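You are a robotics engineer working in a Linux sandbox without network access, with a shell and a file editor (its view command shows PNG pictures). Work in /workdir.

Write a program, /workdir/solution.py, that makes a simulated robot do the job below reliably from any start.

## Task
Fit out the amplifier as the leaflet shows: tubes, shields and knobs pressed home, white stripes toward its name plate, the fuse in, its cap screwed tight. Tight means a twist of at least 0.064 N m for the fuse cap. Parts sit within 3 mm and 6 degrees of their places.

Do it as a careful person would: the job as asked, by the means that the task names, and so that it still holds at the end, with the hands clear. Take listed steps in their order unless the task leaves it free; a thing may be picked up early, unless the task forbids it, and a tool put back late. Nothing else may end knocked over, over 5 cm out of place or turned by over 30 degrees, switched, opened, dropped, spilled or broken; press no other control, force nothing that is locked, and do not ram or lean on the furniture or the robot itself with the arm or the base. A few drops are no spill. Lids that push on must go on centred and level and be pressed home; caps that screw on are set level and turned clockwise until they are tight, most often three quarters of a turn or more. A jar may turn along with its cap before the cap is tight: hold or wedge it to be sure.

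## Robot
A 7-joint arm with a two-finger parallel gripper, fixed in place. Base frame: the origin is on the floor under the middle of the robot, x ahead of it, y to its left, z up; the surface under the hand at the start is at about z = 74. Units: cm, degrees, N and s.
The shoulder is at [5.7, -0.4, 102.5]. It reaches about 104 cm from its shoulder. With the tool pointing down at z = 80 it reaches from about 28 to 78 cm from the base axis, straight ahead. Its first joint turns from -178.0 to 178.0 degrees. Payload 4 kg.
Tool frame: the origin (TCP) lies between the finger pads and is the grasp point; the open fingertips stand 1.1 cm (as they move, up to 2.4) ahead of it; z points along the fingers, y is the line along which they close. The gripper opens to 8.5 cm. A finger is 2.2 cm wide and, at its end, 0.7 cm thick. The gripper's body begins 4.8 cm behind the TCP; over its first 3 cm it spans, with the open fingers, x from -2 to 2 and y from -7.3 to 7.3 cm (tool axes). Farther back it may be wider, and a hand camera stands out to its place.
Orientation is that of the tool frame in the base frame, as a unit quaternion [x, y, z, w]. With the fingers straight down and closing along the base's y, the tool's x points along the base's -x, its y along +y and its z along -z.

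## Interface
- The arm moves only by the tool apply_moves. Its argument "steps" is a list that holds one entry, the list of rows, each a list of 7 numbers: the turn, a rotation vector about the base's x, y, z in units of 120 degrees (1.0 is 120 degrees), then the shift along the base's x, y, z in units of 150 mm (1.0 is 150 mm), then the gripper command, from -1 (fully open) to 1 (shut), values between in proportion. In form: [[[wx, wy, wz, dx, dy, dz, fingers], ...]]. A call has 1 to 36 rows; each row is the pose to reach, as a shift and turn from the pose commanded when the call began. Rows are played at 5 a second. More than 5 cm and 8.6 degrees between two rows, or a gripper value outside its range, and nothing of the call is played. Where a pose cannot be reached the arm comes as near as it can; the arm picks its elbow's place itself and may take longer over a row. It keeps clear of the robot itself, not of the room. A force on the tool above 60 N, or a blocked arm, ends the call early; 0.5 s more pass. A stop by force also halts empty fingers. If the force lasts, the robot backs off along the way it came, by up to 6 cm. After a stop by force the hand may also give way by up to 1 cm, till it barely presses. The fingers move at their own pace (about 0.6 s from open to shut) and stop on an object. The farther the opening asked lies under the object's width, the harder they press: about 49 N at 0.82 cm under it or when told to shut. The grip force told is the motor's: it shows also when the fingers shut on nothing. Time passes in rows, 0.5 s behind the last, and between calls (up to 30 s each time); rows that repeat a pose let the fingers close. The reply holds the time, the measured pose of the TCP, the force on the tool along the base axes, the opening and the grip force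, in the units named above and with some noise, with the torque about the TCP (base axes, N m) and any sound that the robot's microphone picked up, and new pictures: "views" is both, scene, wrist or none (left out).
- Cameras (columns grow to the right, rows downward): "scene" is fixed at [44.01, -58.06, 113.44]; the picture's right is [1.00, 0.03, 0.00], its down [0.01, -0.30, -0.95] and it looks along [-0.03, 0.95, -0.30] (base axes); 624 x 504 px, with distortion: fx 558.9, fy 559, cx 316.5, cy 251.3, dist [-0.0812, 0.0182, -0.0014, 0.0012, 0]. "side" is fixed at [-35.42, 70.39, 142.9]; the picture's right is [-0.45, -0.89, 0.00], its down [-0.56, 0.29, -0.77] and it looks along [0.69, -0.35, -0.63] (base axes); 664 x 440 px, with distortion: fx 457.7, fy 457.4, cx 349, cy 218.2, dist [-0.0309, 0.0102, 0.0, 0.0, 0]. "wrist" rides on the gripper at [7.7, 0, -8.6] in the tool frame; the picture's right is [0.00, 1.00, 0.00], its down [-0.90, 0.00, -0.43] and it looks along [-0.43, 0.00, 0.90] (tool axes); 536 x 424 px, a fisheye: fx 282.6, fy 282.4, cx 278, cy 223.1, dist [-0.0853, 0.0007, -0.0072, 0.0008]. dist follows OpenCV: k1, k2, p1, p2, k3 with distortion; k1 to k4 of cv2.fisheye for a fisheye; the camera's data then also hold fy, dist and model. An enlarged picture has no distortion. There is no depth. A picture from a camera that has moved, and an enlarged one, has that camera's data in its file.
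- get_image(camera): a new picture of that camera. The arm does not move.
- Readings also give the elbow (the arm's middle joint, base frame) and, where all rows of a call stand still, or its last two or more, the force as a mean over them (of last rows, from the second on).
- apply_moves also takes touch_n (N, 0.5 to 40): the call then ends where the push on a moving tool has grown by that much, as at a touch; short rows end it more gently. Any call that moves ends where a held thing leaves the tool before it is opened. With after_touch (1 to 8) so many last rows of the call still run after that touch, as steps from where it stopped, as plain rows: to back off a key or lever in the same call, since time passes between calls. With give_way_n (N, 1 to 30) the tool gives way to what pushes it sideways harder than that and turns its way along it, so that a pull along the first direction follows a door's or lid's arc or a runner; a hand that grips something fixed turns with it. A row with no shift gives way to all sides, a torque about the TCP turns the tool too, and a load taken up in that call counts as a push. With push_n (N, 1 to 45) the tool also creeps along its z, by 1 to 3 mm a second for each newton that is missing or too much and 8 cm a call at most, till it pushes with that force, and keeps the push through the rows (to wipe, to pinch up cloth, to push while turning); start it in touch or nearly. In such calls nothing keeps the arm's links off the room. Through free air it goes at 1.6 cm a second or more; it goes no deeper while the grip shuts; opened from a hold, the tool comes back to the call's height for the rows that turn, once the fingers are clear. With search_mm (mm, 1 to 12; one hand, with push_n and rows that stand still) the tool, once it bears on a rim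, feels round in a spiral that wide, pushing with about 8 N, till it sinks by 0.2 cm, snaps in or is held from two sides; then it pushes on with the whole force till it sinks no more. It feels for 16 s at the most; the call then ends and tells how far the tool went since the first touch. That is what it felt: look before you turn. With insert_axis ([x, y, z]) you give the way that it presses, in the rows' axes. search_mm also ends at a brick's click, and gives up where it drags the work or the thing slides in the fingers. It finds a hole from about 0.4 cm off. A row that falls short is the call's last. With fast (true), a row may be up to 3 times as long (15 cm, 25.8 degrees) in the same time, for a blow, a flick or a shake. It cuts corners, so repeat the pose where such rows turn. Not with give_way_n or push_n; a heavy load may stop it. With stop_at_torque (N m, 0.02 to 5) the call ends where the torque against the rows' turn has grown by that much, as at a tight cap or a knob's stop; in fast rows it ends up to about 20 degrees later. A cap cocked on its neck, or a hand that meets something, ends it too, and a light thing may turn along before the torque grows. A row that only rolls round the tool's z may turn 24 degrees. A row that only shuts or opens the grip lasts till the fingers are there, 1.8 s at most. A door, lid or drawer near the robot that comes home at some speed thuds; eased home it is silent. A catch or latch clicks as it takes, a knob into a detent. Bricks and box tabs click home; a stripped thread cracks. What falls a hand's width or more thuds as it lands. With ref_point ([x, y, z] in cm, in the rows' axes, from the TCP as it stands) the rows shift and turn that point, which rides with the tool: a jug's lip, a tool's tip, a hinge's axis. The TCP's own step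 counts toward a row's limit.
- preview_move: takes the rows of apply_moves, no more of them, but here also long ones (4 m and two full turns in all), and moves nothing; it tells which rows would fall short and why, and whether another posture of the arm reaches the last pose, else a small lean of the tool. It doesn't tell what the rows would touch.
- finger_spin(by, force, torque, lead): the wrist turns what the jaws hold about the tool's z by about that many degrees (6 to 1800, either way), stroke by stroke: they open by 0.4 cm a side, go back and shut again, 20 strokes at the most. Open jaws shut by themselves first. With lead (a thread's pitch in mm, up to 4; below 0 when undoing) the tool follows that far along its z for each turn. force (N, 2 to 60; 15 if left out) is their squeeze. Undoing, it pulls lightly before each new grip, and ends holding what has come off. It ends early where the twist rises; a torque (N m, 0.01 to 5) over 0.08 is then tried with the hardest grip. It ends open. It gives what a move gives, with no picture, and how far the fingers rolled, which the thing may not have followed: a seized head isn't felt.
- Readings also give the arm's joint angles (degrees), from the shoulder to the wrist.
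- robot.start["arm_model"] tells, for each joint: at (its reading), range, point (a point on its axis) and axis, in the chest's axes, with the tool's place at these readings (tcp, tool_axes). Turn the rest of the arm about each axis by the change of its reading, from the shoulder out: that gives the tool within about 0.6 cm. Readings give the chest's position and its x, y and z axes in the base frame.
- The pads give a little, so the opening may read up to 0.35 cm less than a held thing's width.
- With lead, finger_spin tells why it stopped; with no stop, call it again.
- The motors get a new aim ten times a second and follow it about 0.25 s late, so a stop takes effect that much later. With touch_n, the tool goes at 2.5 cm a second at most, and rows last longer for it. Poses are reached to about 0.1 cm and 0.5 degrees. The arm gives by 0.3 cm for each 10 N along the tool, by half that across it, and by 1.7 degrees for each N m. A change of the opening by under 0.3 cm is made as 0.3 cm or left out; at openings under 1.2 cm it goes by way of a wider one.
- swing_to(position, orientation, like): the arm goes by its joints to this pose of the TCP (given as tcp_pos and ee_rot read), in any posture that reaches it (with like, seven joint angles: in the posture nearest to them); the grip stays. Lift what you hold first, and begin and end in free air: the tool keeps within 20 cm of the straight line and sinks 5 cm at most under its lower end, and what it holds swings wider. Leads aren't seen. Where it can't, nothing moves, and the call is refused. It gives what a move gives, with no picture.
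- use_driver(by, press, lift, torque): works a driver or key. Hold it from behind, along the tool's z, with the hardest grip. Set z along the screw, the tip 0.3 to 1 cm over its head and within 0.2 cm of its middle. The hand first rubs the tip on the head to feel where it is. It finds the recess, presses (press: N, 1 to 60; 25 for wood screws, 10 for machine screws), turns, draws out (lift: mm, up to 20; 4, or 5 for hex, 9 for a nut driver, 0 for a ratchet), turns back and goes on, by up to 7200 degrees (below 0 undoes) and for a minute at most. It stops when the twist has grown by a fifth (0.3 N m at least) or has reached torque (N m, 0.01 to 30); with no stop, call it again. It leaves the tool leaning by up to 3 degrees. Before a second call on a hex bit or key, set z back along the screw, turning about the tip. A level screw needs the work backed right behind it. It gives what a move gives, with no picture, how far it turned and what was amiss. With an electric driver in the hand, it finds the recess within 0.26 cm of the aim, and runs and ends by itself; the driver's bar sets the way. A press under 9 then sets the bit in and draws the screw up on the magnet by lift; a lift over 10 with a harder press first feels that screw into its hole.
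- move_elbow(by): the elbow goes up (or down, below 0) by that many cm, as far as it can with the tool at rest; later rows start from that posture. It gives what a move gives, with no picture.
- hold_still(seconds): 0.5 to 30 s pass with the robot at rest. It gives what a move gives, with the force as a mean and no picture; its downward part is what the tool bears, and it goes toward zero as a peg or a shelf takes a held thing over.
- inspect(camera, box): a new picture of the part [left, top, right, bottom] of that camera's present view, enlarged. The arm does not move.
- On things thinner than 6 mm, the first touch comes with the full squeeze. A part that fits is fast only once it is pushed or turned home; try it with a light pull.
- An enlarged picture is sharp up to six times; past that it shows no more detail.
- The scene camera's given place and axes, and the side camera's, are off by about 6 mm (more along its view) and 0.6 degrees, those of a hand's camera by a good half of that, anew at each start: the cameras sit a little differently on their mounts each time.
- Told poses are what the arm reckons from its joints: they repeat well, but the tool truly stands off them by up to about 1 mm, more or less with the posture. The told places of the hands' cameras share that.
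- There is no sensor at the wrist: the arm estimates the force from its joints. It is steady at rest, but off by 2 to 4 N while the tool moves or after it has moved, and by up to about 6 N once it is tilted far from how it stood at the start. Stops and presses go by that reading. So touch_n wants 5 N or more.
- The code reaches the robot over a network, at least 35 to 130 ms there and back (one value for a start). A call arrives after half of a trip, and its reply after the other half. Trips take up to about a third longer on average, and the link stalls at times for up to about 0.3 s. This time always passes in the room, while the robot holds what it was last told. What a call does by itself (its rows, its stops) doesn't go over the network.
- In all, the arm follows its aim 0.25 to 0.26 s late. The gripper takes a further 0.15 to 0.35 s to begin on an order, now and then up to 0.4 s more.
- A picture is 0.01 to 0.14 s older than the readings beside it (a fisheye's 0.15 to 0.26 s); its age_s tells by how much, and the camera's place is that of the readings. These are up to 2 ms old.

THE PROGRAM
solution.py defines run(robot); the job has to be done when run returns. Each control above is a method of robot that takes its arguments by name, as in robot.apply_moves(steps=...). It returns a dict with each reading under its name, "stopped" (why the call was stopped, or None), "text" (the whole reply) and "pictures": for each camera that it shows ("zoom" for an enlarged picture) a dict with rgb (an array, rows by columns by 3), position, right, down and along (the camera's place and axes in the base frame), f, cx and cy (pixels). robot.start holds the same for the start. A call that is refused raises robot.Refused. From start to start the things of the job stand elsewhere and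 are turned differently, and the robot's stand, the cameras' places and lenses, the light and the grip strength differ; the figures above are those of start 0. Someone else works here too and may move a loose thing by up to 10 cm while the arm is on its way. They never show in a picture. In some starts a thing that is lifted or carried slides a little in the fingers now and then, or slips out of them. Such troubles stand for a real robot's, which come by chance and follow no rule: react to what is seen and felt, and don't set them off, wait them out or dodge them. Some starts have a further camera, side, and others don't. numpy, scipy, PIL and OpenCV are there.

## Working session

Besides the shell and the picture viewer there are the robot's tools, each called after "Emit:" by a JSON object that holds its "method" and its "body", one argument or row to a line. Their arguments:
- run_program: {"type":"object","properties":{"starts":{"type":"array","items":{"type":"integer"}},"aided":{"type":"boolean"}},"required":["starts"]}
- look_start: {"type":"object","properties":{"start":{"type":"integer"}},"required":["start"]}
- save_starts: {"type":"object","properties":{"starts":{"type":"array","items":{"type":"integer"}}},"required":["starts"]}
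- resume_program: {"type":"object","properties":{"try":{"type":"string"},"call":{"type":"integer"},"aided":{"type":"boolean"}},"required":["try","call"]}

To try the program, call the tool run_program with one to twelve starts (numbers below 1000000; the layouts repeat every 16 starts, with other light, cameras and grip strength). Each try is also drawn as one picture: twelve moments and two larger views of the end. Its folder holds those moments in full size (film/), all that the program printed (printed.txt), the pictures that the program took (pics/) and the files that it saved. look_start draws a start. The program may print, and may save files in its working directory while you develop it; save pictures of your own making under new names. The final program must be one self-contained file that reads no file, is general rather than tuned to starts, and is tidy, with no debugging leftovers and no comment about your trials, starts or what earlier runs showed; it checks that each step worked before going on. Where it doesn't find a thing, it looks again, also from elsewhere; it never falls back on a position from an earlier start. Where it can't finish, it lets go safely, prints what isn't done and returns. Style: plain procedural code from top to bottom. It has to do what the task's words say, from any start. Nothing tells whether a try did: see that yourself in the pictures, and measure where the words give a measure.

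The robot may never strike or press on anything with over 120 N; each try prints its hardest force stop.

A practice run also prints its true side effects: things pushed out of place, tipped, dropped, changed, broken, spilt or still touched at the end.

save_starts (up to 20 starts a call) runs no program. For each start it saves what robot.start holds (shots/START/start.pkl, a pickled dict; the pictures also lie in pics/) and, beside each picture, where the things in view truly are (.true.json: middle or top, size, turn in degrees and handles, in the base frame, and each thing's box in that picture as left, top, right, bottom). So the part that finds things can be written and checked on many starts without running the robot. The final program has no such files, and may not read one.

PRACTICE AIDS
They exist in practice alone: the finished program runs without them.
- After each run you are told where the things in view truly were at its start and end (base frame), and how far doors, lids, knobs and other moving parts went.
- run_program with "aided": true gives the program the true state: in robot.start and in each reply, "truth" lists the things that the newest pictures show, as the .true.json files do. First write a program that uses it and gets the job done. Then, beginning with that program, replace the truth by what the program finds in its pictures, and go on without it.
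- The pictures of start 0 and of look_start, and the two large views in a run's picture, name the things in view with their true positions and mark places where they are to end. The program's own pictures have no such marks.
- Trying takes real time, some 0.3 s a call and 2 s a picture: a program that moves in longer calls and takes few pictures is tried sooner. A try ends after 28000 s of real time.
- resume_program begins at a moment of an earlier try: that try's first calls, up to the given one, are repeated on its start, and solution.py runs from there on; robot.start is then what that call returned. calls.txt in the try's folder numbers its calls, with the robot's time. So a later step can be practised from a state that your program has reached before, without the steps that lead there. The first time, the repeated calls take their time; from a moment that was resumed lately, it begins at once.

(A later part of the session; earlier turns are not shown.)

```bash
cd /workdir && cat src/55_amplifier.py src/65_stripes.py src/90_main.py
```

```text
# ---------------------------------------------------------------- finding the amplifier

def socket_edges(eye):
    """The outer rims of the six sockets' tops, in the amplifier's frame."""
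    spokes = ring(np.arange(0, 360, 10))
    points = [spot + spokes * shape.radius for shape, spot in FITTINGS[:6]]
    return np.vstack(points), np.tile(np.cross(EZ, spokes), (6, 1))


def guess_amplifier(job, shot):
    """The likeliest poses of the amplifier in one wide picture, from the pattern of its sockets."""
    cell, count = 0.25, 400
    origin = shot.told[:3, 3] * [1, 1, 0] - cell * count / 2 * np.array([1, 1, 0])
    cells = origin + np.pad(grid(np.arange(count), np.arange(count)) * cell, ((0, 0), (0, 1)))
    to_camera = inverse(camera_pose(job, shot))
    roundness = {}
    for shape, spot in FITTINGS[0], FITTINGS[3]:
        total = 0
        for radius in shape.radius, shape.rims[:, 1].min():
            for spoke in ring(np.arange(0, 360, 30)):
                pixels, normals = drawn(shot, place(to_camera, cells + spoke * radius + spot[2] * EZ),
                                        to_camera[:3, :3] @ np.cross(EZ, spoke))
                total = total + edge_match(shot, pixels, normals, blur=0.7)
        roundness[shape.radius] = cv2.dilate(np.sqrt(np.maximum(total, 0)).reshape(count, count), np.ones((2, 2)))
    guesses = []
    for heading in range(0, 360, 3):
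        total = sum(np.roll(roundness[shape.radius], -np.round(place(turn(EZ, heading), spot)[:2] / cell).astype(int),
                            axis=(0, 1)) for shape, spot in FITTINGS[:6])
        guesses.append((total.max(), shift(cells[np.argmax(total)]) @ turn(EZ, heading)))
    return [frame for _, frame in sorted(guesses, key=lambda guess: -guess[0])[:4]]


def fit_amplifier(job, shots, frame, reaches, screens=()):
    """The amplifier's pose near the given one that suits the shots, and how well its sockets match there."""
    def placed(values):
        return frame @ twist([values[0], values[1], values[2], 0, 0, values[3]])

    outline = visible_outline(job, socket_edges, screens)
    frame = placed(fit_outline(shots, outline, lambda values: in_cameras(job, shots, placed(values)), [1, 1, 0.5, 3], reaches))
    matches = outline_matches(shots, outline, in_cameras(job, shots, frame))
    return frame, matches.sum() / max(len(matches), 100 * len(shots))


def calibrate(job, shots):
    """Fits how the hand camera truly sits, together with the amplifier's pose; tells how well the sockets match."""
    outline = visible_outline(job, socket_edges, [])
    sockets = BIG_SOCKETS + SMALL_SOCKETS
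    seen = []
    for shot, frame in zip(shots, in_cameras(job, shots, job.amp)):
        frame, _ = fit_amplifier(job, [shot], shift(best_slide(shot, outline, frame, 1.8)) @ job.amp, [0.2, 0.15, 0.1])
        seen.append(unit(place(in_cameras(job, [shot], frame)[0], sockets)))
    amp = pose(job.amp[:3, :3], job.amp[:3, 3] * [1, 1, 0])
    spread = np.array([0.4, 0.4, 0.5, 0.5, 0.5, 0.5, 1, 1, 0.03, 2])

    def placing(values):
        job.camera_error = twist(values[:6])
        job.amp = amp @ twist([values[6], values[7], values[8], 0, 0, values[9]])
        return in_cameras(job, shots, job.amp)

    def misfit(values):
        return np.append(800 * (unit(place(placing(values), sockets)) - seen), values / spread)

    rough = least_squares(misfit, np.zeros(10), loss="soft_l1").x
    values = fit_outline(shots, outline, placing, spread, [0.15, 0.1, 0.08, 0.06], rough)
    return min(outline_matches([shot], outline, [frame]).mean() for shot, frame in zip(shots, placing(values)))


def wide_views(job):
    """Wide pictures from where the hand stands, then from high above the table, all round the robot's front."""
    yield job.lens
    here = bearing(job.aim[:3, 3])
    for heading in sorted(range(-90, 91, 30), key=lambda heading: abs(heading - here)):
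        travel(job, aloft(job, heading) @ turn(EY, 20))
        rest(job)
        yield read_picture(job, job.robot.get_image(camera="wrist")["pictures"]["wrist"])


def find_amplifier(job):
    """Finds the amplifier by its sockets, and calibrates the hand camera on them."""
    for shot in wide_views(job):
        frame, match = max((fit_amplifier(job, [shot], guess, [0.6, 0.4, 0.3]) for guess in guess_amplifier(job, shot)),
                           key=lambda result: result[1])
        if match < 0.35:
            continue
        sockets = place(frame, [0, 2, 81.3])
        overview = look_at(job, sockets, 13, 36)
        frame, match = max((fit_amplifier(job, [overview], guess, [0.6, 0.4, 0.2]) for guess in guess_amplifier(job, overview)),
                           key=lambda result: result[1])
        if match < 0.45:
            continue
        unknown, job.amp, sockets = job.unexplored, frame, place(frame, [0, 2, 81.3])
        job.unexplored = [box(frame, (-80, 80), (20, 80), (0, 102)), box(frame, (-80, -19), (-40, 20), (0, 88)),
                          box(frame, (19, 80), (-40, 20), (0, 88))]
        outward = bearing(sockets - job.shoulder)
        side = 1 if job.reading["joint angles"][6] > 0 else -1
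        shots = [overview]
        for heading, height, reach in ((125, 45, 25), (70, 75, 22), (0, 55, 26), (-70, 45, 23), (-125, 70, 30)):
            way = ring(outward + side * heading) + np.tan(np.radians(height)) * EZ
            shots.append(look_at(job, sockets, 9, reach, way, eagerness=4))
        if calibrate(job, shots) > 0.45:
            return
        job.amp, job.unexplored, job.camera_error = None, unknown, np.eye(4)
    raise Trouble("the amplifier was not found")


def align_amplifier(job, shots):
    """Refines the amplifier's turn about its sockets on the tops of the tube rack and the fuse block, far out on its board."""
    tops = [np.array([[left, front, top], [right, front, top], [right, back, top], [left, back, top]])
            for (left, right), (front, back), top in SURFACES[2:4]]
    edges = [np.vstack(column) for column in zip(*(polygon_outline(corners, 0.3) for corners in tops))]
    pivot = job.amp @ shift(2 * EY)

    def placed(values):
        return pivot @ turn(EZ, values[0]) @ shift(-2 * EY)

    job.amp = placed(fit_outline(shots, visible_outline(job, lambda eye: edges, []),
                                 lambda values: in_cameras(job, shots, placed(values)), [0.5], [0.4, 0.3, 0.2, 0.15]))


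def find_polygon(job, shots, corners, xs, ys, headings):
    """The pose, among these places in the amplifier's frame, of a thing with this rim; None if it is not there."""
    points, directions = polygon_outline(corners, 3.0)
    choices = grid(xs, ys, headings)
    frames = job.amp @ shift(choices * [1, 1, 0]) @ turn(EZ, choices[:, 2])
    total = np.zeros(len(frames))
    for shot in shots:
        for batch in np.array_split(np.arange(len(frames)), 40):
            seen = inverse(camera_pose(job, shot)) @ frames[batch]
            pixels, normals = drawn(shot, place(seen, points), directions @ np.swapaxes(seen[:, :3, :3], 1, 2))
            total[batch] += edge_match(shot, pixels, normals, blur=shot.focus[0] / 110).sum(axis=1)
    outline = visible_outline(job, lambda eye: polygon_outline(corners, 1.0), [])
    fits = []
    for frame in frames[np.argsort(-total)[:6]]:
        def placed(values):
            return frame @ twist([values[0], values[1], 0, 0, 0, values[2]])

        frame = placed(fit_outline(shots, outline, lambda values: in_cameras(job, shots, placed(values)),
                                   [1, 1, 3], [0.8, 0.6, 0.3]))
        matches = outline_matches(shots, outline, in_cameras(job, shots, frame))
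        fits.append((matches.sum() / max(len(matches), 80), frame))
    match, frame = max(fits, key=lambda fit: fit[0])
    return frame if match > 0.4 else None


# ---------------------------------------------------------------- stripes

SPINS = np.arange(0, 360, 2)


def stripe_contrast(job, shot, shape, frame, screens):
    """For each spin of the part: how much whiter the shot is on its stripe than beside it, and how well that shows."""
    stripe = shape.stripe
    lines = stripe.points + np.multiply.outer([-0.85, -0.25, 0.25, 0.85], stripe.width * EX)[:, None]
    points = place(turn(EZ, SPINS), lines.reshape(-1, 3)).reshape(-1, 3)
    normals = place(turn(EZ, SPINS), np.tile(stripe.normals, (4, 1))).reshape(-1, 3)
    seen = inverse(camera_pose(job, shot)) @ frame
    eye = inverse(seen)[:3, 3]
    weight = np.maximum(np.sum(normals * unit(eye - points), axis=1) - 0.2, 0)
    weight *= in_view(job, shot, place(frame, points), screens) & ~self_hidden(shape, points, eye)
    white = np.log(sample(shot.rgb.min(axis=2), project(shot, place(seen, points))) + 15)
    weight, white = weight.reshape(len(SPINS), 4, -1).min(axis=1), white.reshape(len(SPINS), 4, -1)
    contrast = white[:, 1:3].min(axis=1) - white[:, ::3].max(axis=1)
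    return np.sum(weight * contrast, axis=1), weight.sum(axis=1)


def find_stripe(job, shots, part, screens):
    """Spins the part's pose to where the shots show its stripe, or else to the middle of the side that they don't show."""
    shape = SHAPES[part.kind]
    contrast, weight = np.sum([stripe_contrast(job, shot, shape, part.pose, screens) for shot in shots], axis=0)
    contrast = ndimage.gaussian_filter1d(contrast / (weight + 0.5), 1, mode="wrap")
    hidden = -ndimage.gaussian_filter1d(weight, 20, mode="wrap")
    seen = contrast.max() > 0.3
    log(job, "stripe", np.round([contrast.max(), np.max(contrast[np.abs(wrapped(SPINS - SPINS[np.argmax(contrast)])) > 25]), weight[np.argmax(contrast)]], 2))
    part.shape = SimpleNamespace(**{**vars(shape), "stripe_seen": seen})
    part.pose = part.pose @ turn(EZ, SPINS[np.argmax(contrast if seen else hidden)])
    if seen:
        part.pose, _ = fit_part(job, shots, part.shape, part.pose, screens, [0.1, 0.08, 0.06], (0.1, 0.1, 0.1, 2, 2, 5))


def stood_straight(job, shot, shape, frame):
    """The pose of a standing part set plumb, and spun to the middle line of the stripe on its top if it has one there."""
    frame = shift(middle(shape, frame) - shape.length / 2 * EZ) @ turn(EZ, bearing(frame[:3, 0]))
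    if not shape.stripe_seen or shape.stripe.normals[-1, 2] < 0.9:
        return frame
    across, along = np.linspace(-0.3, 0.3, 61), np.linspace(-0.88, -0.2, 25)
    spots = place(inverse(camera_pose(job, shot)) @ frame, grid(across, along, [shape.length]))
    white = sample(shot.rgb.min(axis=2), project(shot, spots)).reshape(len(across), -1)
    weight = np.clip((white - white.min(axis=0)) / (np.ptp(white, axis=0) + 1) - 0.35, 1e-6, 0.3)
    slope = np.polyfit(along, across @ weight / weight.sum(axis=0), 1)[0]
    return frame @ turn(EZ, -np.degrees(np.arctan(slope)) if abs(slope) < 0.18 else 0)


# ---------------------------------------------------------------- the job

def start_job(robot):
    start = robot.start
    job = SimpleNamespace(robot=robot, arm={name: np.array(value, float) for name, value in start["arm_model"].items()},
                          chest=pose(np.array(start["chest axes"]).T, start["chest position"]), opening=FULL_OPENING,
                          camera_error=np.eye(4), heard="", amp=None, parts=[], held=None, in_hand=None, lost_near=None,
                          troubled=False, bystanders=[], refused=[], losses=[], offsets=[],
                          unexplored=[box(np.eye(4), (-200, 200), (-200, 200), (0, 100.5))])
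    job.shoulder = place(job.chest, job.arm["point"][1])
    note(job, start)
    job.lens = read_picture(job, start["pictures"]["wrist"])
    return job


def withdraw(job):
    """Sets down what the hand may still hold, and takes it clear of everything."""
    for _ in range(3):
        with suppress(Trouble, job.robot.Refused):
            recover(job)
            return travel(job, aloft(job, bearing(job.aim[:3, 3])))


def run(robot):
    job = start_job(robot)
    steps = list(STEPS)
    try:
        find_amplifier(job)
        take_stock(job)
        if missing_kinds(job):
            search(job)
        keep("stock.pkl", job)
        secure_edges(job)
        while steps:
            kind, (_, spot) = steps[0]
            fit_out(job, kind, spot)
            del steps[0]
        print("The amplifier is fitted out.")
    except (Trouble, robot.Refused) as trouble:
        print(f"Stopped: {trouble}. Not fitted: {', '.join(kind for kind, _ in steps)}.")
    withdraw(job)
```

```bash
cd /workdir && cat src/60_parts.py
```

```text
# ---------------------------------------------------------------- finding the parts

def middle(shape, frame):
    return place(frame, shape.length / 2 * EZ)


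def tilt(frame):
    return angle(frame[..., :3, 2], EZ)


def end_for_end(shape, frame):
    return frame @ shift(shape.length * EZ) @ turn(EX, 180)


def laid_flat(job, shape, frame):
    """The pose of a lying part set flat on the surface under it, if it nearly is."""
    centre = middle(shape, frame)
    rise = surface_height(job, centre[None])[0] + shape.radius - centre[2]
    if abs(rise) > 0.25 or abs(tilt(frame) - 90) > 7:
        return frame
    return shift(centre + rise * EZ) @ turn(EZ, bearing(frame[:3, 2])) @ turn(EY, 90) @ shift(-shape.length / 2 * EZ)


def colour_map(shot, colour):
    """From -1 to about 1 for each pixel: how well it shows that colour. Red is rare here, and counts for more."""
    if colour not in shot.fields:
        red, green, blue = np.moveaxis(cv2.GaussianBlur(shot.rgb, (0, 0), 1.0) + 3, 2, 0)
        brightest = np.maximum(np.maximum(red, green), blue)
        level = np.median(brightest)
        shot.fields[colour] = np.clip({
            "black": lambda: (0.62 - brightest / level) / 0.15,
            "metal": lambda: np.minimum(brightest / level - 0.4, blue / brightest - 0.45) / 0.15,
            "red": lambda: (0.47 - green / red) / 0.12,
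            "yellow": lambda: np.minimum(0.45 - blue / green, green / red - 0.5) / 0.1,
        }[colour](), -1, 1.3 if colour == "red" else 1).astype(np.float32)
    return shot.fields[colour]


def painted_spots(shape, eye):
    """For each painted piece that the eye sees: its colour and points on it."""
    spokes = ring(np.arange(0, 360, 30))
    for (foot, head, lower, upper), colour in shape.paint:
        share = np.array([0.2, 0.5, 0.8])[:, None, None]
        points = spokes * (lower + share * (upper - lower)) + (foot + share * (head - foot)) * EZ
        facing = np.sum(unit(spokes * (head - foot) + (lower - upper) * EZ) * unit(eye - points), axis=-1)
        if np.any(facing > 0.3):
            yield colour, points[facing > 0.3]


def part_outline(job, shape, screens):
    return visible_outline(job, lambda eye: round_outline(shape, eye, min(0.25, shape.radius / 4)), screens)


def part_match(job, shots, shape, frame, screens):
    """From about 0 to 1: how well the shots show such a part at this pose, by its edges and its colours."""
    frames = in_cameras(job, shots, frame)
    edges = outline_matches(shots, part_outline(job, shape, screens), frames)
    colours = [np.ones(1)]
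    for shot, seen in zip(shots, frames):
        for colour, points in painted_spots(shape, inverse(seen)[:3, 3]):
            points = points[in_view(job, shot, place(frame, points), screens)]
            colours.append(sample(colour_map(shot, colour), project(shot, place(seen, points))))
    return edges.sum() / (len(edges) + 8) - 0.2 * (1 - np.concatenate(colours).mean())


def fit_part(job, shots, shape, frame, screens, reaches, spread=(0.5, 0.5, 0.5, 10, 10, 10), axes=np.eye(4)):
    """The part's pose near the given one that suits the shots best, and its match.

    spread tells how far it may have shifted along, and turned about, these axes through its middle.
    """
    pivot = pose(axes[:3, :3], middle(shape, frame))
    local = inverse(pivot) @ frame
    values = fit_outline(shots, part_outline(job, shape, screens),
                         lambda values: in_cameras(job, shots, pivot @ twist(values) @ local), spread, reaches)
    frame = pivot @ twist(values) @ local
    return frame, part_match(job, shots, shape, frame, screens)


def refit(job, shot, shape, frames, screens, spread, axes=np.eye(4), margin=0.2):
    """The part's pose and match in one shot: near the first of these poses, unless another suits better by the margin."""
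    seen = inverse(camera_pose(job, shot)) @ frames
    points, directions = part_outline(job, shape, screens)(shot, seen[0])
    if len(points) < 5:
        return frames[0], 0.0
    pixels, normals = drawn(shot, place(seen, points[::2]), directions[::2] @ np.swapaxes(seen[:, :3, :3], 1, 2))
    rough = edge_match(shot, pixels, normals, round(0.06 * shot.focus[0] / seen[0, 2, 3])).mean(axis=1)
    best = fit_part(job, [shot], shape, frames[0], screens, [0.3, 0.2, 0.1, 0.06], spread, axes)
    least = best[1] + margin
    for _ in range(3 if least < 0.6 else 0):
        frame = frames[np.argmax(rough)]
        rough[(distance(frames, frame) < 0.35) & (angle(frames[:, :3, 2], frame[:3, 2]) < 9)] = -1
        frame, match = fit_part(job, [shot], shape, frame, screens, [0.15, 0.1, 0.08, 0.06], spread, axes)
        if match > least:
            best, least = (frame, match), match
    return best


def resting_turns(shape):
    """Ways in which the part may be turned where it rests, with its middle at the origin."""
    tilts = [30, 60, 90, 105, 125, 150] if shape.length < 3 * shape.radius else [76, 90, 104]
    ways = grid(tilts, np.linspace(0, 360, int(5 * shape.length) + 8, endpoint=False))
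    ways = np.vstack([ways, grid([0] if shape.holes else [0, 180], [0])])
    return turn(EZ, ways[:, 1]) @ turn(EY, ways[:, 0]) @ shift(-shape.length / 2 * EZ)


def rough_matches(views, shape, frame, middles):
    """Roughly how well the part, so turned, suits the views (shot, to camera, blur) at each of these nearby middles."""
    centre, matches = np.median(middles, axis=0), 0
    for shot, to_camera, blur in views:
        seen = to_camera @ shift(centre) @ frame
        eye = inverse(seen)[:3, 3]
        points, directions = round_outline(shape, eye, 0.22 * np.sqrt(shape.length * shape.radius))
        pixels, normals = drawn(shot, place(seen, points), directions @ seen[:3, :3].T)
        slides = (project(shot, place(to_camera, middles)) - project(shot, place(to_camera, centre)))[:, None]
        matches = matches + blur / 2 * edge_match(shot, pixels + slides, normals, blur).mean(axis=1)
        colours = [sample(colour_map(shot, colour), project(shot, place(seen, points[::2])) + slides)
                   for colour, points in painted_spots(shape, eye)]
        matches -= 0.2 * (1 - np.hstack(colours).mean(axis=1)) if colours else 0
    return matches


def rough_poses(job, shots, shape, point, span, things):
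    """For each way of resting, the free spots where the part passes near the point and suits the shots best: (match, pose)."""
    keel = np.array([[max(lower, upper), 0, height] for foot, head, lower, upper in shape.hull
                     for height in np.linspace(foot, head, int((head - foot) / 1.5) + 2)])
    views = [(shot, to_camera, round(0.15 * shot.focus[0] / place(to_camera, point)[2]))
             for shot, to_camera in zip(shots, in_cameras(job, shots, np.eye(4)))]
    free = point + grid(*[np.arange(-6, 6.1, 0.25)] * 2, [0])
    free[:, 2] = surface_height(job, free)
    free = free[clearance(things, (free + EZ)[:, None]) > 0.4]
    shares = [-0.3, 0, 0.3] if shape.length > 6 else [0]
    for frame in resting_turns(shape):
        for share in shares:
            offsets = (free - point - share * shape.length * frame[:3, 2])[:, :2]
            spots = free[np.linalg.norm(offsets, axis=1) < span + 0.42 * shape.length / len(shares)]
            if len(spots):
                underside = spots[:, None] + place(frame, keel)
                middles = spots + np.max(surface_height(job, underside) - underside[..., 2], axis=1)[:, None] * EZ
                matches = rough_matches(views, shape, frame, middles)
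                yield matches.max(), shift(middles[np.argmax(matches)]) @ frame


def overlap(shape, frame, things):
    """How deep the part's core reaches into the things."""
    axis = place(frame, np.outer(np.linspace(0.6, shape.length - 0.6, 9), EZ))
    return 0.5 * min(shape.radius, 1.0) - clearance(things, axis[None])[0]


def ranked(found):
    """Sightings (match, kind, pose) with the best first; a long part explains more than a short one."""
    return sorted(found, key=lambda sighting: (0.2 - sighting[0]) * SHAPES[sighting[1]].length ** 0.6)


def sightings(job, shots, kinds, point, span, without=()):
    """Fitted poses of such parts within span of the point, clear of all that is known, the best first."""
    things = obstacles(job, without)
    found = []
    for kind in sorted(set(kinds)):
        shape = SHAPES[kind]
        tried = []
        for _, frame in sorted(rough_poses(job, shots, shape, point, span, things), key=lambda guess: -guess[0]):
            new = all(angle(frame[:3, 2], other[:3, 2]) > 25 or distance(frame, other) > 2 for other in tried)
            if len(tried) < (10 if new else 5):
                tried.append(frame)
                frame, match = fit_part(job, shots, shape, frame, things, [0.8, 0.7, 0.6, 0.5, 0.4, 0.3, 0.25, 0.2, 0.12, 0.08])
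                if overlap(shape, frame, things) < 0:
                    found.append((match, kind, frame))
    return ranked(found)


def oddness(job, shot, spots, things):
    """How little the surfaces at these spots look bare in the shot, from 0 to 1; -1 where it does not show them."""
    to_camera = inverse(camera_pose(job, shot))
    brightness = np.log(cv2.GaussianBlur(shot.rgb, (0, 0), 1.2).sum(axis=2) + 30)
    contrast = cv2.morphologyEx(brightness, cv2.MORPH_GRADIENT, np.ones((5, 5)))
    odd = np.maximum(np.clip((contrast - 0.12) / 0.15, 0, 1), np.clip(colour_map(shot, "black"), 0, 1) / 4)
    shown = in_view(job, shot, spots + 0.1 * EZ, things, border=8)
    return np.where(shown, sample(odd, project(shot, place(to_camera, spots))), -1)


def odd_places(job, shots, low, high, highest):
    """Places of an area (in the amplifier's frame) where the shots show something unexplained, the oddest first."""
    xs, ys = np.arange(low[0], high[0], 0.3), np.arange(low[1], high[1], 0.3)
    spots = place(job.amp, grid(xs, ys, [0]))
    spots[:, 2] = surface_height(job, spots)
    levels = spots[:, 2].reshape(len(xs), len(ys))
    plain = (ndimage.morphological_gradient(levels, 3) == 0) & (levels < highest)
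    for hole in place(job.amp, BIG_HOLES + SMALL_HOLES + FUSE_HOLES):
        plain &= np.linalg.norm(spots - hole, axis=1).reshape(levels.shape) > 1.3
    things = [(frame, half + 0.15 * is_round, is_round) for frame, half, is_round in obstacles(job)]
    total, weight = np.zeros(levels.shape), np.zeros(levels.shape)
    for shot in shots:
        odd = oddness(job, shot, spots, things).reshape(levels.shape)
        steepness = unit(shot.told[:3, 3] - spots)[:, 2].reshape(levels.shape) ** 20
        trust = ndimage.binary_erosion(odd >= 0) * plain * steepness
        total, weight = total + trust * odd, weight + trust
    density = (ndimage.gaussian_filter(total / (weight + 1e-6), 2.5)
               / (0.3 + 0.7 * ndimage.gaussian_filter(1.0 * (weight > 1e-6), 2.5)))
    peaks = np.flatnonzero((density == ndimage.maximum_filter(density, 9)) & (density > 0.12))
    return [(density.flat[peak], spots[peak] + EZ) for peak in peaks[np.argsort(-density.flat[peaks])]]


def in_hole(job, shape, hole):
    return job.amp @ shift(np.array(hole) - shape.sink * EZ)


def standing_sightings(job, shots, kinds, point=None):
    """Fitted poses of such parts in the holes made for them (near the point, if given), the best first.

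    Only slanting views count: from straight above, an empty hole looks too much like a part's top.
    """
    things = obstacles(job)
    found = []
    for kind in sorted(set(kinds)):
        shape = SHAPES[kind]
        for frame in (in_hole(job, shape, hole) for hole in shape.holes):
            if point is not None and np.linalg.norm((frame[:3, 3] - point)[:2]) > 3:
                continue
            slanting = [shot for shot in shots if angle((shot.told - frame)[:3, 3], EZ) > 12
                        and in_view(job, shot, place(frame, np.outer([shape.sink + 0.3, shape.length], EZ)), things).all()]
            fits = [fit_part(job, [shot], shape, frame, things, [0.25, 0.15, 0.1], (0.1, 0.1, 0.03, 0.7, 0.7, 1))
                    for shot in slanting]
            if fits:
                found.append((np.mean([match for _, match in fits]), kind, frame))
    return sorted(found, key=lambda sighting: -sighting[0])


def missing_kinds(job):
    """The kinds of parts that the job needs and whose places are not known."""
    missing = [kind for kind, _ in STEPS]
    for part in job.parts:
        missing.remove(part.kind)
    return missing


def loose_parts(job, kind):
    return [part for part in job.parts if part.kind == kind and not part.fitted]


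def known_parts(job):
    return [thing for part in job.parts for thing in hull_drums(part.shape, part.pose)]


def accept(job, found):
    """Takes sure sightings of missing parts into the list of parts; it asks more where closer looks have shown none."""
    for match, kind, frame in found:
        shape = SHAPES[kind]
        misses = sum(lost == kind and np.linalg.norm(point - middle(shape, frame)) < 0.7 for lost, point in job.losses)
        if (match > SURE_MATCH + 0.1 * max(misses - 1, 0) and kind in missing_kinds(job)
                and overlap(shape, frame, known_parts(job)) < 0):
            job.parts.append(SimpleNamespace(kind=kind, shape=shape, pose=frame, fitted=False, tries=0))
            log(job, "found", kind, round(match, 2), where(job, job.parts[-1])) if SHAPES[kind].length > 4 else None


def survey(job, low, high):
    """Pictures from above of an area of the amplifier's frame, lane by lane, as far as the arm reaches."""
    xs, ys = (np.linspace(start, end, 2 * int(np.ceil((end - start) / 23)) + 1)[1::2] for start, end in zip(low, high))
    shots = []
    for lane, y in enumerate(ys):
        for x in xs[::-1 if lane % 2 else 1]:
            with suppress(Trouble):
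                shots.append(look_at(job, place(job.amp, [x, y, 76]), 16, 37, eagerness=2))
    return shots


def unexplained(job, spot):
    return clearance(known_parts(job), spot[None, None])[0] > 0.9


def close_looks(job, spot, sides):
    shots = []
    for side in sides:
        shots.append(look_at(job, spot, 7.5, 25, side, shots))
    return shots


def check_holes(job, shots, low, high):
    """Finds missing parts that stand in the holes of an area: in the shots, else by close looks."""
    accept(job, standing_sightings(job, shots, missing_kinds(job)))
    for hole in SMALL_HOLES + BIG_HOLES + FUSE_HOLES:
        kinds = [kind for kind in missing_kinds(job) if hole in SHAPES[kind].holes]
        spot, aside = place(job.amp, hole) + EZ, 0.45 * job.amp[:3, 1]
        if kinds and unexplained(job, spot) and np.all((np.array(low) < hole[:2]) & (np.array(high) > hole[:2])):
            with suppress(Trouble):
                accept(job, standing_sightings(job, close_looks(job, spot, [EZ + aside, EZ - aside]), kinds, spot))


def identify_parts(job, shots, low, high, highest):
    """Finds missing parts in an area that the shots show: in their holes, then by close looks at all that is odd.

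    A piece of a tube can pass for a cap or a knob, so the short parts are chosen anew after each look.
    """
    check_holes(job, shots, low, high)
    before, found, visited = len(job.parts), [], []
    for least in (0.55, 0.4, 0.25):
        places = [spot for density, spot in odd_places(job, shots, low, high, highest) if density > least][:20]
        while places and missing_kinds(job):
            spot = places.pop(int(np.argmin(np.linalg.norm(places - job.aim[:3, 3], axis=1))) if least > 0.5 else 0)
            if unexplained(job, spot) and all(np.linalg.norm(spot - other) > 1.5 for other in visited):
                visited.append(spot)
                with suppress(Trouble):
                    close = close_looks(job, spot, [EZ, EZ])
                    job.parts[before:] = [part for part in job.parts[before:] if part.shape.length > 4]
                    accept(job, standing_sightings(job, close, missing_kinds(job), spot))
                    sure = [seen for seen in sightings(job, close, missing_kinds(job), spot, 1.6) if seen[0] > SURE_MATCH]
                    found += sure[:1] + [seen for seen in sure[1:] if seen[0] > CLEAR_MATCH]
                    accept(job, ranked(found))
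                    log(job, "seen", np.round(place(inverse(job.amp), spot), 1), [(kind, round(match, 2)) for match, kind, _ in sure])
        if not missing_kinds(job):
            break
    log(job, "listed", [(part.kind, where(job, part)) for part in job.parts[before:] if part.shape.length < 4])


def take_stock(job):
    """Surveys the table: the leaflet and the basket, which the hand has to keep clear of, and all the parts."""
    shots = survey(job, *WORK_AREA)
    align_amplifier(job, shots)
    amp = job.amp
    back = [look_at(job, place(amp, [x, 28, 86]), 24, 42, amp[:3, :3] @ [0, -0.6, 1]) for x in (-8, 14)]
    leaflet = find_polygon(job, back + shots[-4:-1], LEAFLET_FACE, np.arange(-30, 30), np.arange(15, 34, 0.7), np.arange(-24, 25, 2))
    side = [look_at(job, place(amp, [52, 18, 80]), 24, 42)]
    basket = find_polygon(job, side + shots[4:7], BASKET_RIM, np.arange(44, 66, 0.8), np.arange(5, 32, 0.8), np.arange(-90, 90, 3))
    job.bystanders = []
    job.bystanders += [box(amp, (-40, 40), (20, 80), (0, 101))] if leaflet is None else [
        box(leaflet @ shift(LEAFLET_FACE[0] * EZ) @ turn(EX, -30), (-21, 21), (0, 9), (-0.3, 30.1))]
    job.bystanders += [box(amp, (38, 80), (2, 60), (0, 86))] if basket is None else [
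        box(basket, (-12.6, 12.6), (-15.6, 15.6), (0, 83)), box(basket, (-10, 10), (-12, 12), (0, 86))]
    job.unexplored = [box(amp, (-80, 80), (-40, 40), (0, 82))]
    identify_parts(job, shots, *WORK_AREA, highest=78)
    job.unexplored = []


def scan(job, low, high):
    if missing_kinds(job):
        identify_parts(job, survey(job, low, high), low, high, highest=82)


def comb(job):
    """Looks closely all round where the missing parts were lost, since a small or faint one hardly shows in a survey."""
    points = [point for kind, point in job.losses if kind in missing_kinds(job)][-3:]
    spots, found = [], []
    for spot in (point + step for point in points for step in grid([-7.5, 0, 7.5], [-7.5, 0, 7.5], [0])):
        spot[2] = surface_height(job, spot[None])[0] + 1
        if all(np.linalg.norm(spot - other) > 3 for other in spots):
            spots.append(spot)
            with suppress(Trouble):
                found += sightings(job, close_looks(job, spot, [EZ, EZ]), missing_kinds(job), spot, 4.2)
    log(job, "combed", len(spots), [(kind, round(match, 2), np.round(place(inverse(job.amp), frame[:3, 3]), 1).tolist()) for match, kind, frame in ranked(found)[:6]])
    accept(job, ranked(found))


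def search(job):
    """Seeks the missing parts: round where one was lost, all over the work area, more closely, and farther out."""
    low, high = np.array(WORK_AREA)
    set_fingers(job, FULL_OPENING)
    job.unexplored = [box(job.amp, (-80, 80), (-40, 40), (0, 82))]
    if job.lost_near is not None:
        spot = place(inverse(job.amp), job.lost_near)[:2]
        scan(job, spot - 11.4, spot + 11.4)
    scan(job, low, high)
    comb(job)
    scan(job, low - 14, high + (14, 4))
    job.unexplored, job.lost_near = [], None
```

```bash
cd /workdir && cat src/70_planning.py src/80_handling.py
```

```text
# ---------------------------------------------------------------- choosing grasps

ROLLS = np.arange(0, 360, 15)


def side_grips(shape, pitches, pitch_cost=0.0):
    """Sound ways to hold the part by its sides: the tool's poses in the part's frame, their costs, the width held.

    A pitch is the angle between the hand and the part's axis; 0 takes it from above.
    """
    low, high = shape.grip
    heights = np.linspace(low + 0.2, high - 0.1, 7)
    choices = grid(pitches, heights, [0.3, 0.6, 1.1], [0, 180])
    tools = (shift(choices[:, 1:2] * EZ) @ turn(EY, choices[:, 0]) @ FINGERS_DOWN @ turn(EZ, choices[:, 3])
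             @ shift((choices[:, 2:3] - fingertip_reach(shape.width)) * EZ))
    line = np.outer(np.linspace(low, high, 60), EZ)
    x, _, z = np.moveaxis(place(inverse(tools), line) - fingertip_reach(shape.width) * EZ, -1, 0)
    contact = ((np.abs(x) < 1.05) & (z < -0.05) & (z > -3.7)).mean(axis=1) * (high - low)
    points, margins = hand_points(shape.width)
    room = np.minimum(clearance(hull_drums(shape, np.eye(4)), place(tools, points), margins - 0.1 * (margins == 0.1)),
                      clearance(hand_boxes(shape.width)[:4], place(inverse(tools), hull_points(shape))))
    cost = 3 / (contact + 0.01) + 0.5 / choices[:, 2] * np.sin(np.radians(choices[:, 0])) ** 2 + pitch_cost * choices[:, 0]
    sound = (room > -0.07) & (contact > 0.65)
    return tools[sound], cost[sound], shape.width


def pinch_grips(shape, pitches, heights):
    """Ways to pinch a thin part that lies flat with the corners of the fingertips, in the same form."""
    choices = grid(pitches, heights, [0, 180])
    tools = (shift(choices[:, 1:2] * EZ - 0.25 * shape.radius * EX) @ turn(EY, choices[:, 0]) @ shift(1.1 * EX)
             @ FINGERS_DOWN @ turn(EZ, choices[:, 2]) @ shift(-fingertip_reach(shape.width) * EZ))
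    return tools, 1.3 + np.abs(choices[:, 1] - shape.length / 2), shape.width


def lies_thin(part):
    return part.shape.radius < 0.5 and tilt(part.pose) > 60


def end_grips(shape):
    """Ways to hold a short part by its two ends, in the same form."""
    choices = grid([0.1, 0.5], [0, 180])
    tools = (shift(shape.length / 2 * EZ) @ turn(EY, -90) @ turn(EZ, 90 + choices[:, 1])
             @ shift((choices[:, :1] - fingertip_reach(shape.length)) * EZ))
    return tools, 4 - 2 * choices[:, 0], shape.length


def pose_costs(job, tools, width, opening, things, care):
    """What it costs to have the hand at each of these poses, shut to the width and open; infinite where it can't be."""
    flat = tools.reshape(-1, 4, 4)
    cost, room = np.full(len(flat), np.inf), np.zeros(len(flat))
    left = np.flatnonzero((flat[:, 2, 2] < -0.3) & (np.abs(flat[:, 2, 1]) < 0.55))
    for tool in job.refused:
        left = left[(distance(flat[left], tool) > 3) | (np.sum(flat[left, :3, :3] * tool[:3, :3], axis=(1, 2)) < 2.85)]
    corners, (points, margins) = fingertips(width), hand_points(opening)
    margins = np.append(np.zeros(len(corners)), margins - (1 - care) * np.minimum(margins, 0.7))
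    points = np.vstack([corners, points])
    for chosen in (slice(len(corners)), slice(None, None, 9), slice(None)):
        room[left] = clearance(things, place(flat[left], points[chosen]), margins[chosen], cap=1.2)
        left = left[room[left] > 0.14]
    if len(left):
        strain = np.maximum(*(postures(job, shift(rise * EZ) @ flat[left])[1] for rise in (0, 4.5)))
        cost[left] = strain + 0.5 / room[left] + (angle(flat[left, :3, 2], -EZ) / 50) ** 2 + 4 * np.abs(flat[left, 2, 1])
    return cost.reshape(tools.shape[:-2])


def moves(job, part, grips, goals, spin_cost):
    """For each goal (cost, pose) that the part can be brought to, spun about its axis, the cheapest move; best first."""
    kinds, kind_cost, width = grips
    things = obstacles(job, [part])
    level = bearing(part.pose[2]) if tilt(part.pose) % 172 > 8 else 0
    grasps = turn(EZ, ROLLS)[None] @ kinds[:, None]
    spins = (ROLLS[None] - ROLLS[:, None] - level) % 360
    found = []
    for tightness, gap, care in ((0, 1.1, 1.0), (1.5, 0.55, 1.0), (5, 0.55, 0.3)):
        if found and found[0].cost < tightness + 7:
            break
        taking = pose_costs(job, part.pose @ turn(EZ, level) @ grasps, width, width + gap, things, care)
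        usable = np.isfinite(taking).any(axis=1)
        taking = (taking + kind_cost[:, None] + tightness)[usable]
        for goal_cost, goal in goals if usable.any() else ():
            leaving = pose_costs(job, goal @ grasps[usable], width, width + gap, things, care)
            total = goal_cost + taking[:, :, None] + leaving[:, None] + spin_cost(spins)
            kind, first, last = np.unravel_index(np.argmin(total), total.shape)
            if np.isfinite(total.min()):
                found.append(SimpleNamespace(cost=total.min(), grasp=turn(EZ, level) @ grasps[usable][kind, first], width=width,
                                             opening=width + gap, goal=goal @ turn(EZ, spins[first, last])))
        found.sort(key=lambda move: move.cost)
    return found


def free_poses(job, part, stances, count):
    """Some poses for the part on level, free places that are handy for the arm: (cost, pose).

    A stance is the part's pose over a spot whose x axis points at the robot.
    """
    shape = part.shape
    spots = place(job.amp, grid(np.arange(-46, 47, 1.5), np.arange(-12, 19, 1.5), [0]))
    spots[:, 2] = surface_height(job, spots)
    spots = spots[spots[:, 2] < BLOCK_TOP]
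    frames = ((shift(spots) @ turn(EZ, bearing(job.shoulder - spots)))[:, None] @ stances).reshape(-1, 4, 4)
    spots = np.repeat(spots, len(stances), axis=0)
    axis = place(frames, np.outer(np.linspace(0.3, shape.length - 0.3, 5), EZ))
    around = axis[:, :, None] + (shape.radius + 0.8) * ring(np.arange(0, 360, 45))
    level = np.all(surface_height(job, around) == spots[:, 2, None, None], axis=(1, 2))
    others = [(frame, half, is_round) for frame, half, is_round in obstacles(job, [part])
              if is_round or frame[2, 3] + half[2] > RACK_TOP + 1]
    free = clearance(others, axis, cap=9.0) - shape.radius
    cost = (6 / np.maximum(free, 0.1) + ((np.hypot(*(spots - job.shoulder)[:, :2].T) - 48) / 12) ** 2
            + distance(frames, part.pose) / 50)
    found = []
    for index in np.flatnonzero(level & (free > 1.2))[np.argsort(cost[level & (free > 1.2)])]:
        if len(found) < count and all(distance(frames[index], frame) + angle(frames[index, :3, 2], frame[:3, 2]) / 8 > 7
                                      for _, frame in found):
            found.append((cost[index], frames[index]))
    return found


def stands(job, part):
    """Upright poses to set the part down in: free holes for a part on pins, else free spots (cost, pose)."""
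    if not part.shape.holes:
        return free_poses(job, part, np.eye(4)[None], 5)
    others = [other.pose for other in job.parts if other is not part]
    frames = [in_hole(job, part.shape, hole) for hole in part.shape.holes]
    return [(np.hypot(*frame[:2, 3]) / 20, frame) for frame in frames if all(distance(frame, other) > 2.5 for other in others)]


def beds(job, part):
    """Lying poses on free spots, with the part's head to the robot's side (cost, pose)."""
    shape = part.shape
    stances = shift(shape.radius * EZ) @ turn(EZ, [-80, -40, 40, 80]) @ turn(EY, 90) @ shift(-shape.length / 2 * EZ)
    return free_poses(job, part, stances, 8)


def any_spin(spins):
    return 0 * spins


def stripe_in_line(spins):
    return np.where(spins == 0, 0, np.inf)


def stripe_to_front(spins):
    return np.abs(wrapped(spins)) / 120


def moves_home(job, part, home):
    """Ways to take the part, from above if it stands upright, and bring it to its place."""
    if lies_thin(part):
        grips = pinch_grips(part.shape, [35, 40, 45], part.shape.length - np.array([0.3, 0.5]))
    else:
        grips = side_grips(part.shape, [0] if part.kind == "fuse cap" else [0, 8, 16], pitch_cost=0.25)
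    return moves(job, part, grips, [(0, home)], stripe_in_line if part.shape.stripe else any_spin)


def moves_upright(job, part, home):
    """Ways to set the part down on its foot, somewhere else; a thin one goes straight to its place."""
    if lies_thin(part):
        return [] if home is None else moves_home(job, part, home)
    slant = tilt(part.pose)
    grips = side_grips(part.shape, [0, 8, 15, 30, 45] if slant < 60 else [35, 45, 55, 63, 70])
    goals = [(cost, goal) for cost, goal in stands(job, part) if slant > 8 or distance(goal, part.pose) > 3]
    return moves(job, part, grips, goals, stripe_to_front if part.shape.stripe else any_spin) if slant < 135 else []


def moves_to_bed(job, part):
    """Ways to lay the part down on a free place."""
    shape, goals = part.shape, beds(job, part)
    if lies_thin(part):
        grips = pinch_grips(shape, [70, 88], np.linspace(0.3, shape.length - 0.3, 4))
    else:
        grips = side_grips(shape, [45, 60, 75, 90, 105, 120, 135])
    found = moves(job, part, grips, goals, any_spin)
    if shape.length < FULL_OPENING - 1.5 and not shape.holes and abs(tilt(part.pose) - 90) < 20:
        found += moves(job, part, end_grips(shape), goals, any_spin)
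    return sorted(found, key=lambda move: move.cost)


def plan_move(job, part, home=None):
    """The part's next move, or None: home if it stands upright, else onto its foot, else to lie where it can be stood up."""
    if home is not None and tilt(part.pose) < 8 and (part.shape.stripe_seen or not part.shape.stripe):
        for move in moves_home(job, part, home):
            return move
    if lies_thin(part) and not moves_upright(job, part, home):
        part.pose = end_for_end(part.shape, part.pose)  # a fuse's ends are alike
    upright = moves_upright(job, part, home)
    if upright and upright[0].cost < 12.5:
        return upright[0]
    was = part.pose
    for move in moves_to_bed(job, part)[:5]:
        part.pose = move.goal
        following = moves_upright(job, part, home)
        part.pose = was
        if following and (not upright or max(move.cost, following[0].cost) + 3 < upright[0].cost):
            return move
    return upright[0] if upright else None


# ---------------------------------------------------------------- handling a part

def picture_size(shape):
    return max(shape.length / 2, shape.radius) + 1.3


def look_at_part(job, part, side, earlier=()):
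    return look_at(job, middle(part.shape, part.pose), picture_size(part.shape) + 0.7, 17 + part.shape.length / 2,
                   side, earlier, [part], eagerness=2)


def stripe_side(part, heading=0):
    """The way to look at an upright part's stripe from."""
    return EZ + 0.65 * part.pose[:3, :3] @ ring(heading - 90)


def locate(job, part):
    """Measures the part's pose from two sides, and finds its stripe."""
    shape, screens = SHAPES[part.kind], obstacles(job, [part])
    set_fingers(job, FULL_OPENING)
    for _ in range(2):
        if tilt(part.pose) > 8:
            sides = [EZ + 0.5 * part.pose[:3, 2], EZ - 0.5 * part.pose[:3, 2]]
        else:
            sides = [stripe_side(part, -35), stripe_side(part, 35)] if shape.holes and shape.stripe else [EZ, EZ]
        shots, point = [], middle(shape, part.pose)
        for side in sides:
            shots.append(look_at_part(job, part, side, shots))
        frame, match = fit_part(job, shots, shape, part.pose, screens, [0.3, 0.2, 0.12, 0.08])
        log(job, "located", part.kind, round(match, 2), np.round(distance(frame, part.pose), 2))
        for other_match, _, other in sightings(job, shots, [part.kind], point, 1.0, [part])[:1]:
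            if other_match > match + 0.03:
                log(job, "better", round(other_match, 2), np.round(distance(frame, other), 2), np.round(angle(frame[:3, 2], other[:3, 2])))
                frame, match = other, other_match
        if part.kind == "shield":
            frame, match = max((fit_part(job, shots, shape, way, screens, [0.2, 0.12, 0.08])
                                for way in (frame, end_for_end(shape, frame))), key=lambda fit: fit[1])
        if match < SURE_MATCH:
            lose(job, part, point, f"the {part.kind} is not where it was")
        part.pose = frame
        if np.linalg.norm(middle(shape, frame) - point) < 1.5:
            break
    if shape.stripe:
        find_stripe(job, shots, part, screens)
        while tilt(part.pose) < 8 and not part.shape.stripe_seen and len(shots) < 4:
            shots.append(look_at_part(job, part, stripe_side(part), shots))
            find_stripe(job, shots, part, screens)
    if tilt(part.pose) < 8:
        part.pose = stood_straight(job, shots[0], part.shape, part.pose)
    elif lies_thin(part):
        part.pose = laid_flat(job, shape, part.pose)
    log(job, where(job, part))
    record(job, shots, part.pose, part)


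def over(part, tool, opening):
    """The tool's pose lifted, in the plane of its pads, till the fingertips are a little higher than the part."""
    rise = place(part.pose, hull_points(part.shape))[:, 2].max() + 0.8 - place(tool, fingertips(opening))[:, 2].min()
    way = EZ - tool[2, 1] * tool[:3, 1]
    return shift(rise * way / way[2]) @ tool


def take(job, part, move):
    """Grips the part as planned, after a last look at it from just above, and lifts it."""
    shape = part.shape
    set_fingers(job, move.opening)
    travel(job, over(part, part.pose @ move.grasp, move.opening))
    shot = snap(job, middle(shape, part.pose), picture_size(shape))
    slides = np.vstack([[0, 0, 0], grid(*[np.arange(-0.6, 0.61, 0.1)] * 2, [0])])
    frame, match = refit(job, shot, shape, shift(slides) @ part.pose, obstacles(job, [part]), (0.15, 0.15, 0.02, 0.3, 0.3, 3))
    log(job, "last look", round(match, 2), np.round((frame - part.pose)[:3, 3], 2), np.round(turn_between(part.pose, frame), 1))
    if match < FAINT_MATCH:
        raise Trouble(f"the {part.kind} does not show under the hand")
    part.pose = stood_straight(job, shot, shape, frame) if tilt(frame) < 8 else frame
    record(job, shot, part.pose, part)
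    tool = part.pose @ move.grasp
    if not glide(job, over(part, tool, move.opening), tool, step=0.6, touch_n=12):
        state(job, "met")
        job.refused.append(tool)
        raise Trouble(f"the hand met something on its way down to the {part.kind}")
    if lies_thin(part):
        glide(job, shift(-0.6 * EZ) @ tool, step=0.07, touch_n=6)
        state(job, "felt down")
    rest(job)
    job.in_hand = shift(place(inverse(tool_pose(job)), tool[:3, 3]) * [1, 0, 1]) @ inverse(move.grasp)
    set_fingers(job, 0)
    rest(job)
    log(job, "shut", job.reading["finger_gap"], job.reading["grasp_force"], job.reading["wrist_force"], np.round((tool_pose(job) - tool)[:3, 3], 2))
    if not move.width - 0.45 < job.reading["finger_gap"] < max(move.width, 2 * shape.radius) + 0.25:
        job.refused.append(tool)
        set_fingers(job, move.opening)
        raise Trouble(f"the fingers missed the {part.kind}")
    job.held = part
    glide(job, shift((shape.sink + 1.5) * EZ) @ tool, step=0.8)
    measure_held(job)


def fit_held(job, shot, shape, in_hand):
    """The held part's pose and match in the shot. It slides most easily along the fingers; other slips are tried last."""
    tool, slides, screens = shot_tool(shot), np.arange(-1.2, 2.41, 0.15), obstacles(job)
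    for slips, margin in ((grid([0], slides, [0]), 0.07), (grid(np.arange(-0.9, 0.91, 0.15), slides, np.arange(-24, 25, 6)), 0.2)):
        slips = np.vstack([[0, 0, 0], slips])
        frames = tool @ shift(slips[:, :2] @ [EX, EZ]) @ turn(EY, slips[:, 2]) @ in_hand
        frame, match = refit(job, shot, shape, frames, screens, (0.04, 0.03, 0.1, 0.7, 1.2, 0.7), tool, margin)
        if match > 0.33:
            break
    return frame, match


def measure_held(job):
    """Measures how the part sits in the hand, also if it has slid; tells whether it was seen there."""
    shape = job.held.shape
    shot = snap(job, middle(shape, tool_pose(job) @ job.in_hand), picture_size(shape) + 0.3)
    tool = shot_tool(shot)
    frame, match = fit_held(job, shot, shape, job.in_hand)
    record(job, shot, frame)
    log(job, "held", round(match, 2), "foot", np.round((inverse(tool) @ frame - job.in_hand)[:3, 3], 2), "turn", np.round(turn_between(job.in_hand, inverse(tool) @ frame), 1))
    if match > FAINT_MATCH:
        job.in_hand = inverse(tool) @ frame
    return match > FAINT_MATCH


def holding_at(job, goal, height=0.0):
    """The tool's pose that has the held part this high above the goal."""
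    return shift(height * EZ) @ goal @ inverse(job.in_hand)


def height_over(job, goal):
    return (tool_pose(job) @ job.in_hand - goal)[2, 3]


def straighten(job, goal):
    """Sets the held part plumb over its foot, since feeling for a hole leaves it leaning; tells whether it is down in it."""
    measure_held(job)
    frame = job.aim @ job.in_hand
    if height_over(job, goal) > DOWN or tilt(frame) > 10:
        return False
    glide(job, holding_at(job, pose(goal[:3, :3], frame[:3, 3])), step=0.2, touch_n=8)
    state(job, "straightened")
    return True


def lower(job, goal, depth):
    """Takes the held part over the goal and lowers it there, the last depth of the way into a hole or over a fitting.

    Tells whether it got there.
    """
    travel(job, holding_at(job, goal, depth + 1.8))
    measure_held(job)
    points, _ = hand_points(job.reading["finger_gap"])
    if clearance(obstacles(job), place(holding_at(job, goal), points)[None])[0] < -0.1:
        raise Trouble(f"the {job.held.kind} has slid too far in the fingers")
    glide(job, holding_at(job, goal, depth + 1.0), holding_at(job, goal, depth + 0.35), step=0.5)
    glide(job, holding_at(job, goal, -0.3), step=0.1 if depth < 3 else 0.15, touch_n=6)
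    state(job, "touch")
    for options in ({}, {"search_mm": 5}) if depth else ():
        if height_over(job, goal) > DOWN:
            push(job, 8, 8, **options)
            state(job, f"nudged {options}")
            push(job, 2, 4)
            if options:
                return straighten(job, goal)
    if height_over(job, goal) > DOWN:
        measure_held(job)
    return height_over(job, goal) < DOWN


def let_go(job, opening):
    """Opens the fingers and lifts them off the part."""
    part, job.held = job.held, None
    part.pose = tool_pose(job) @ job.in_hand
    set_fingers(job, opening)
    glide(job, over(part, job.aim, opening), step=1.0)


def put_down(job, goal, opening):
    """Sets the held part down on a free place or in a hole made for it."""
    part = job.held
    depth = part.shape.sink if tilt(goal) < 8 else 0
    if not (lower(job, goal, depth) or lower(job, goal, depth)):
        job.refused.append(holding_at(job, goal))
        glide(job, holding_at(job, goal, depth + 2), step=0.5)
        raise Trouble(f"the {part.kind} did not get down to its place")
    let_go(job, opening)
    if tilt(goal) < 8:
        part.pose = shift((part.pose - goal)[:3, 3] * [1, 1, 0] * (depth == 0)) @ goal


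def relocate(job, part):
    """Takes the part to a free place, upright if it can; tells whether there was a way."""
    locate(job, part)
    move = plan_move(job, part)
    if move:
        take(job, part, move)
        put_down(job, move.goal, move.opening)
    return move is not None


def set_aside(job):
    """Sets the held part down, however it sits in the hand; where no free place suits, straight down."""
    part, width = job.held, job.reading["finger_gap"]
    goals = np.array([goal @ spin for _, goal in stands(job, part) + beds(job, part) for spin in turn(EZ, ROLLS)])
    cost = pose_costs(job, goals @ inverse(job.in_hand), width, width + 0.6, obstacles(job), 0.3) + tilt(goals) / 20
    if np.isfinite(cost.min()):
        put_down(job, goals[np.argmin(cost)], width + 0.6)
    else:
        glide(job, shift((TABLE_TOP - job.aim[2, 3]) * EZ) @ job.aim, step=0.4, touch_n=6)
        let_go(job, width + 0.6)


def recover(job):
    """Gets the hand empty and clear after a step has failed."""
    play(job, np.array([job.aim] * 4))
    if job.held:
        set_aside(job)
    elif job.aim[2, 3] < 92:
        glide(job, shift(4 * EZ) @ job.aim, step=1.0)


def tidy_up(job):
    """After a setback: frees the hand, and seeks a part that has gone astray, since it may lie in the way."""
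    if job.troubled:
        recover(job)
    if job.lost_near is not None:
        search(job)
```

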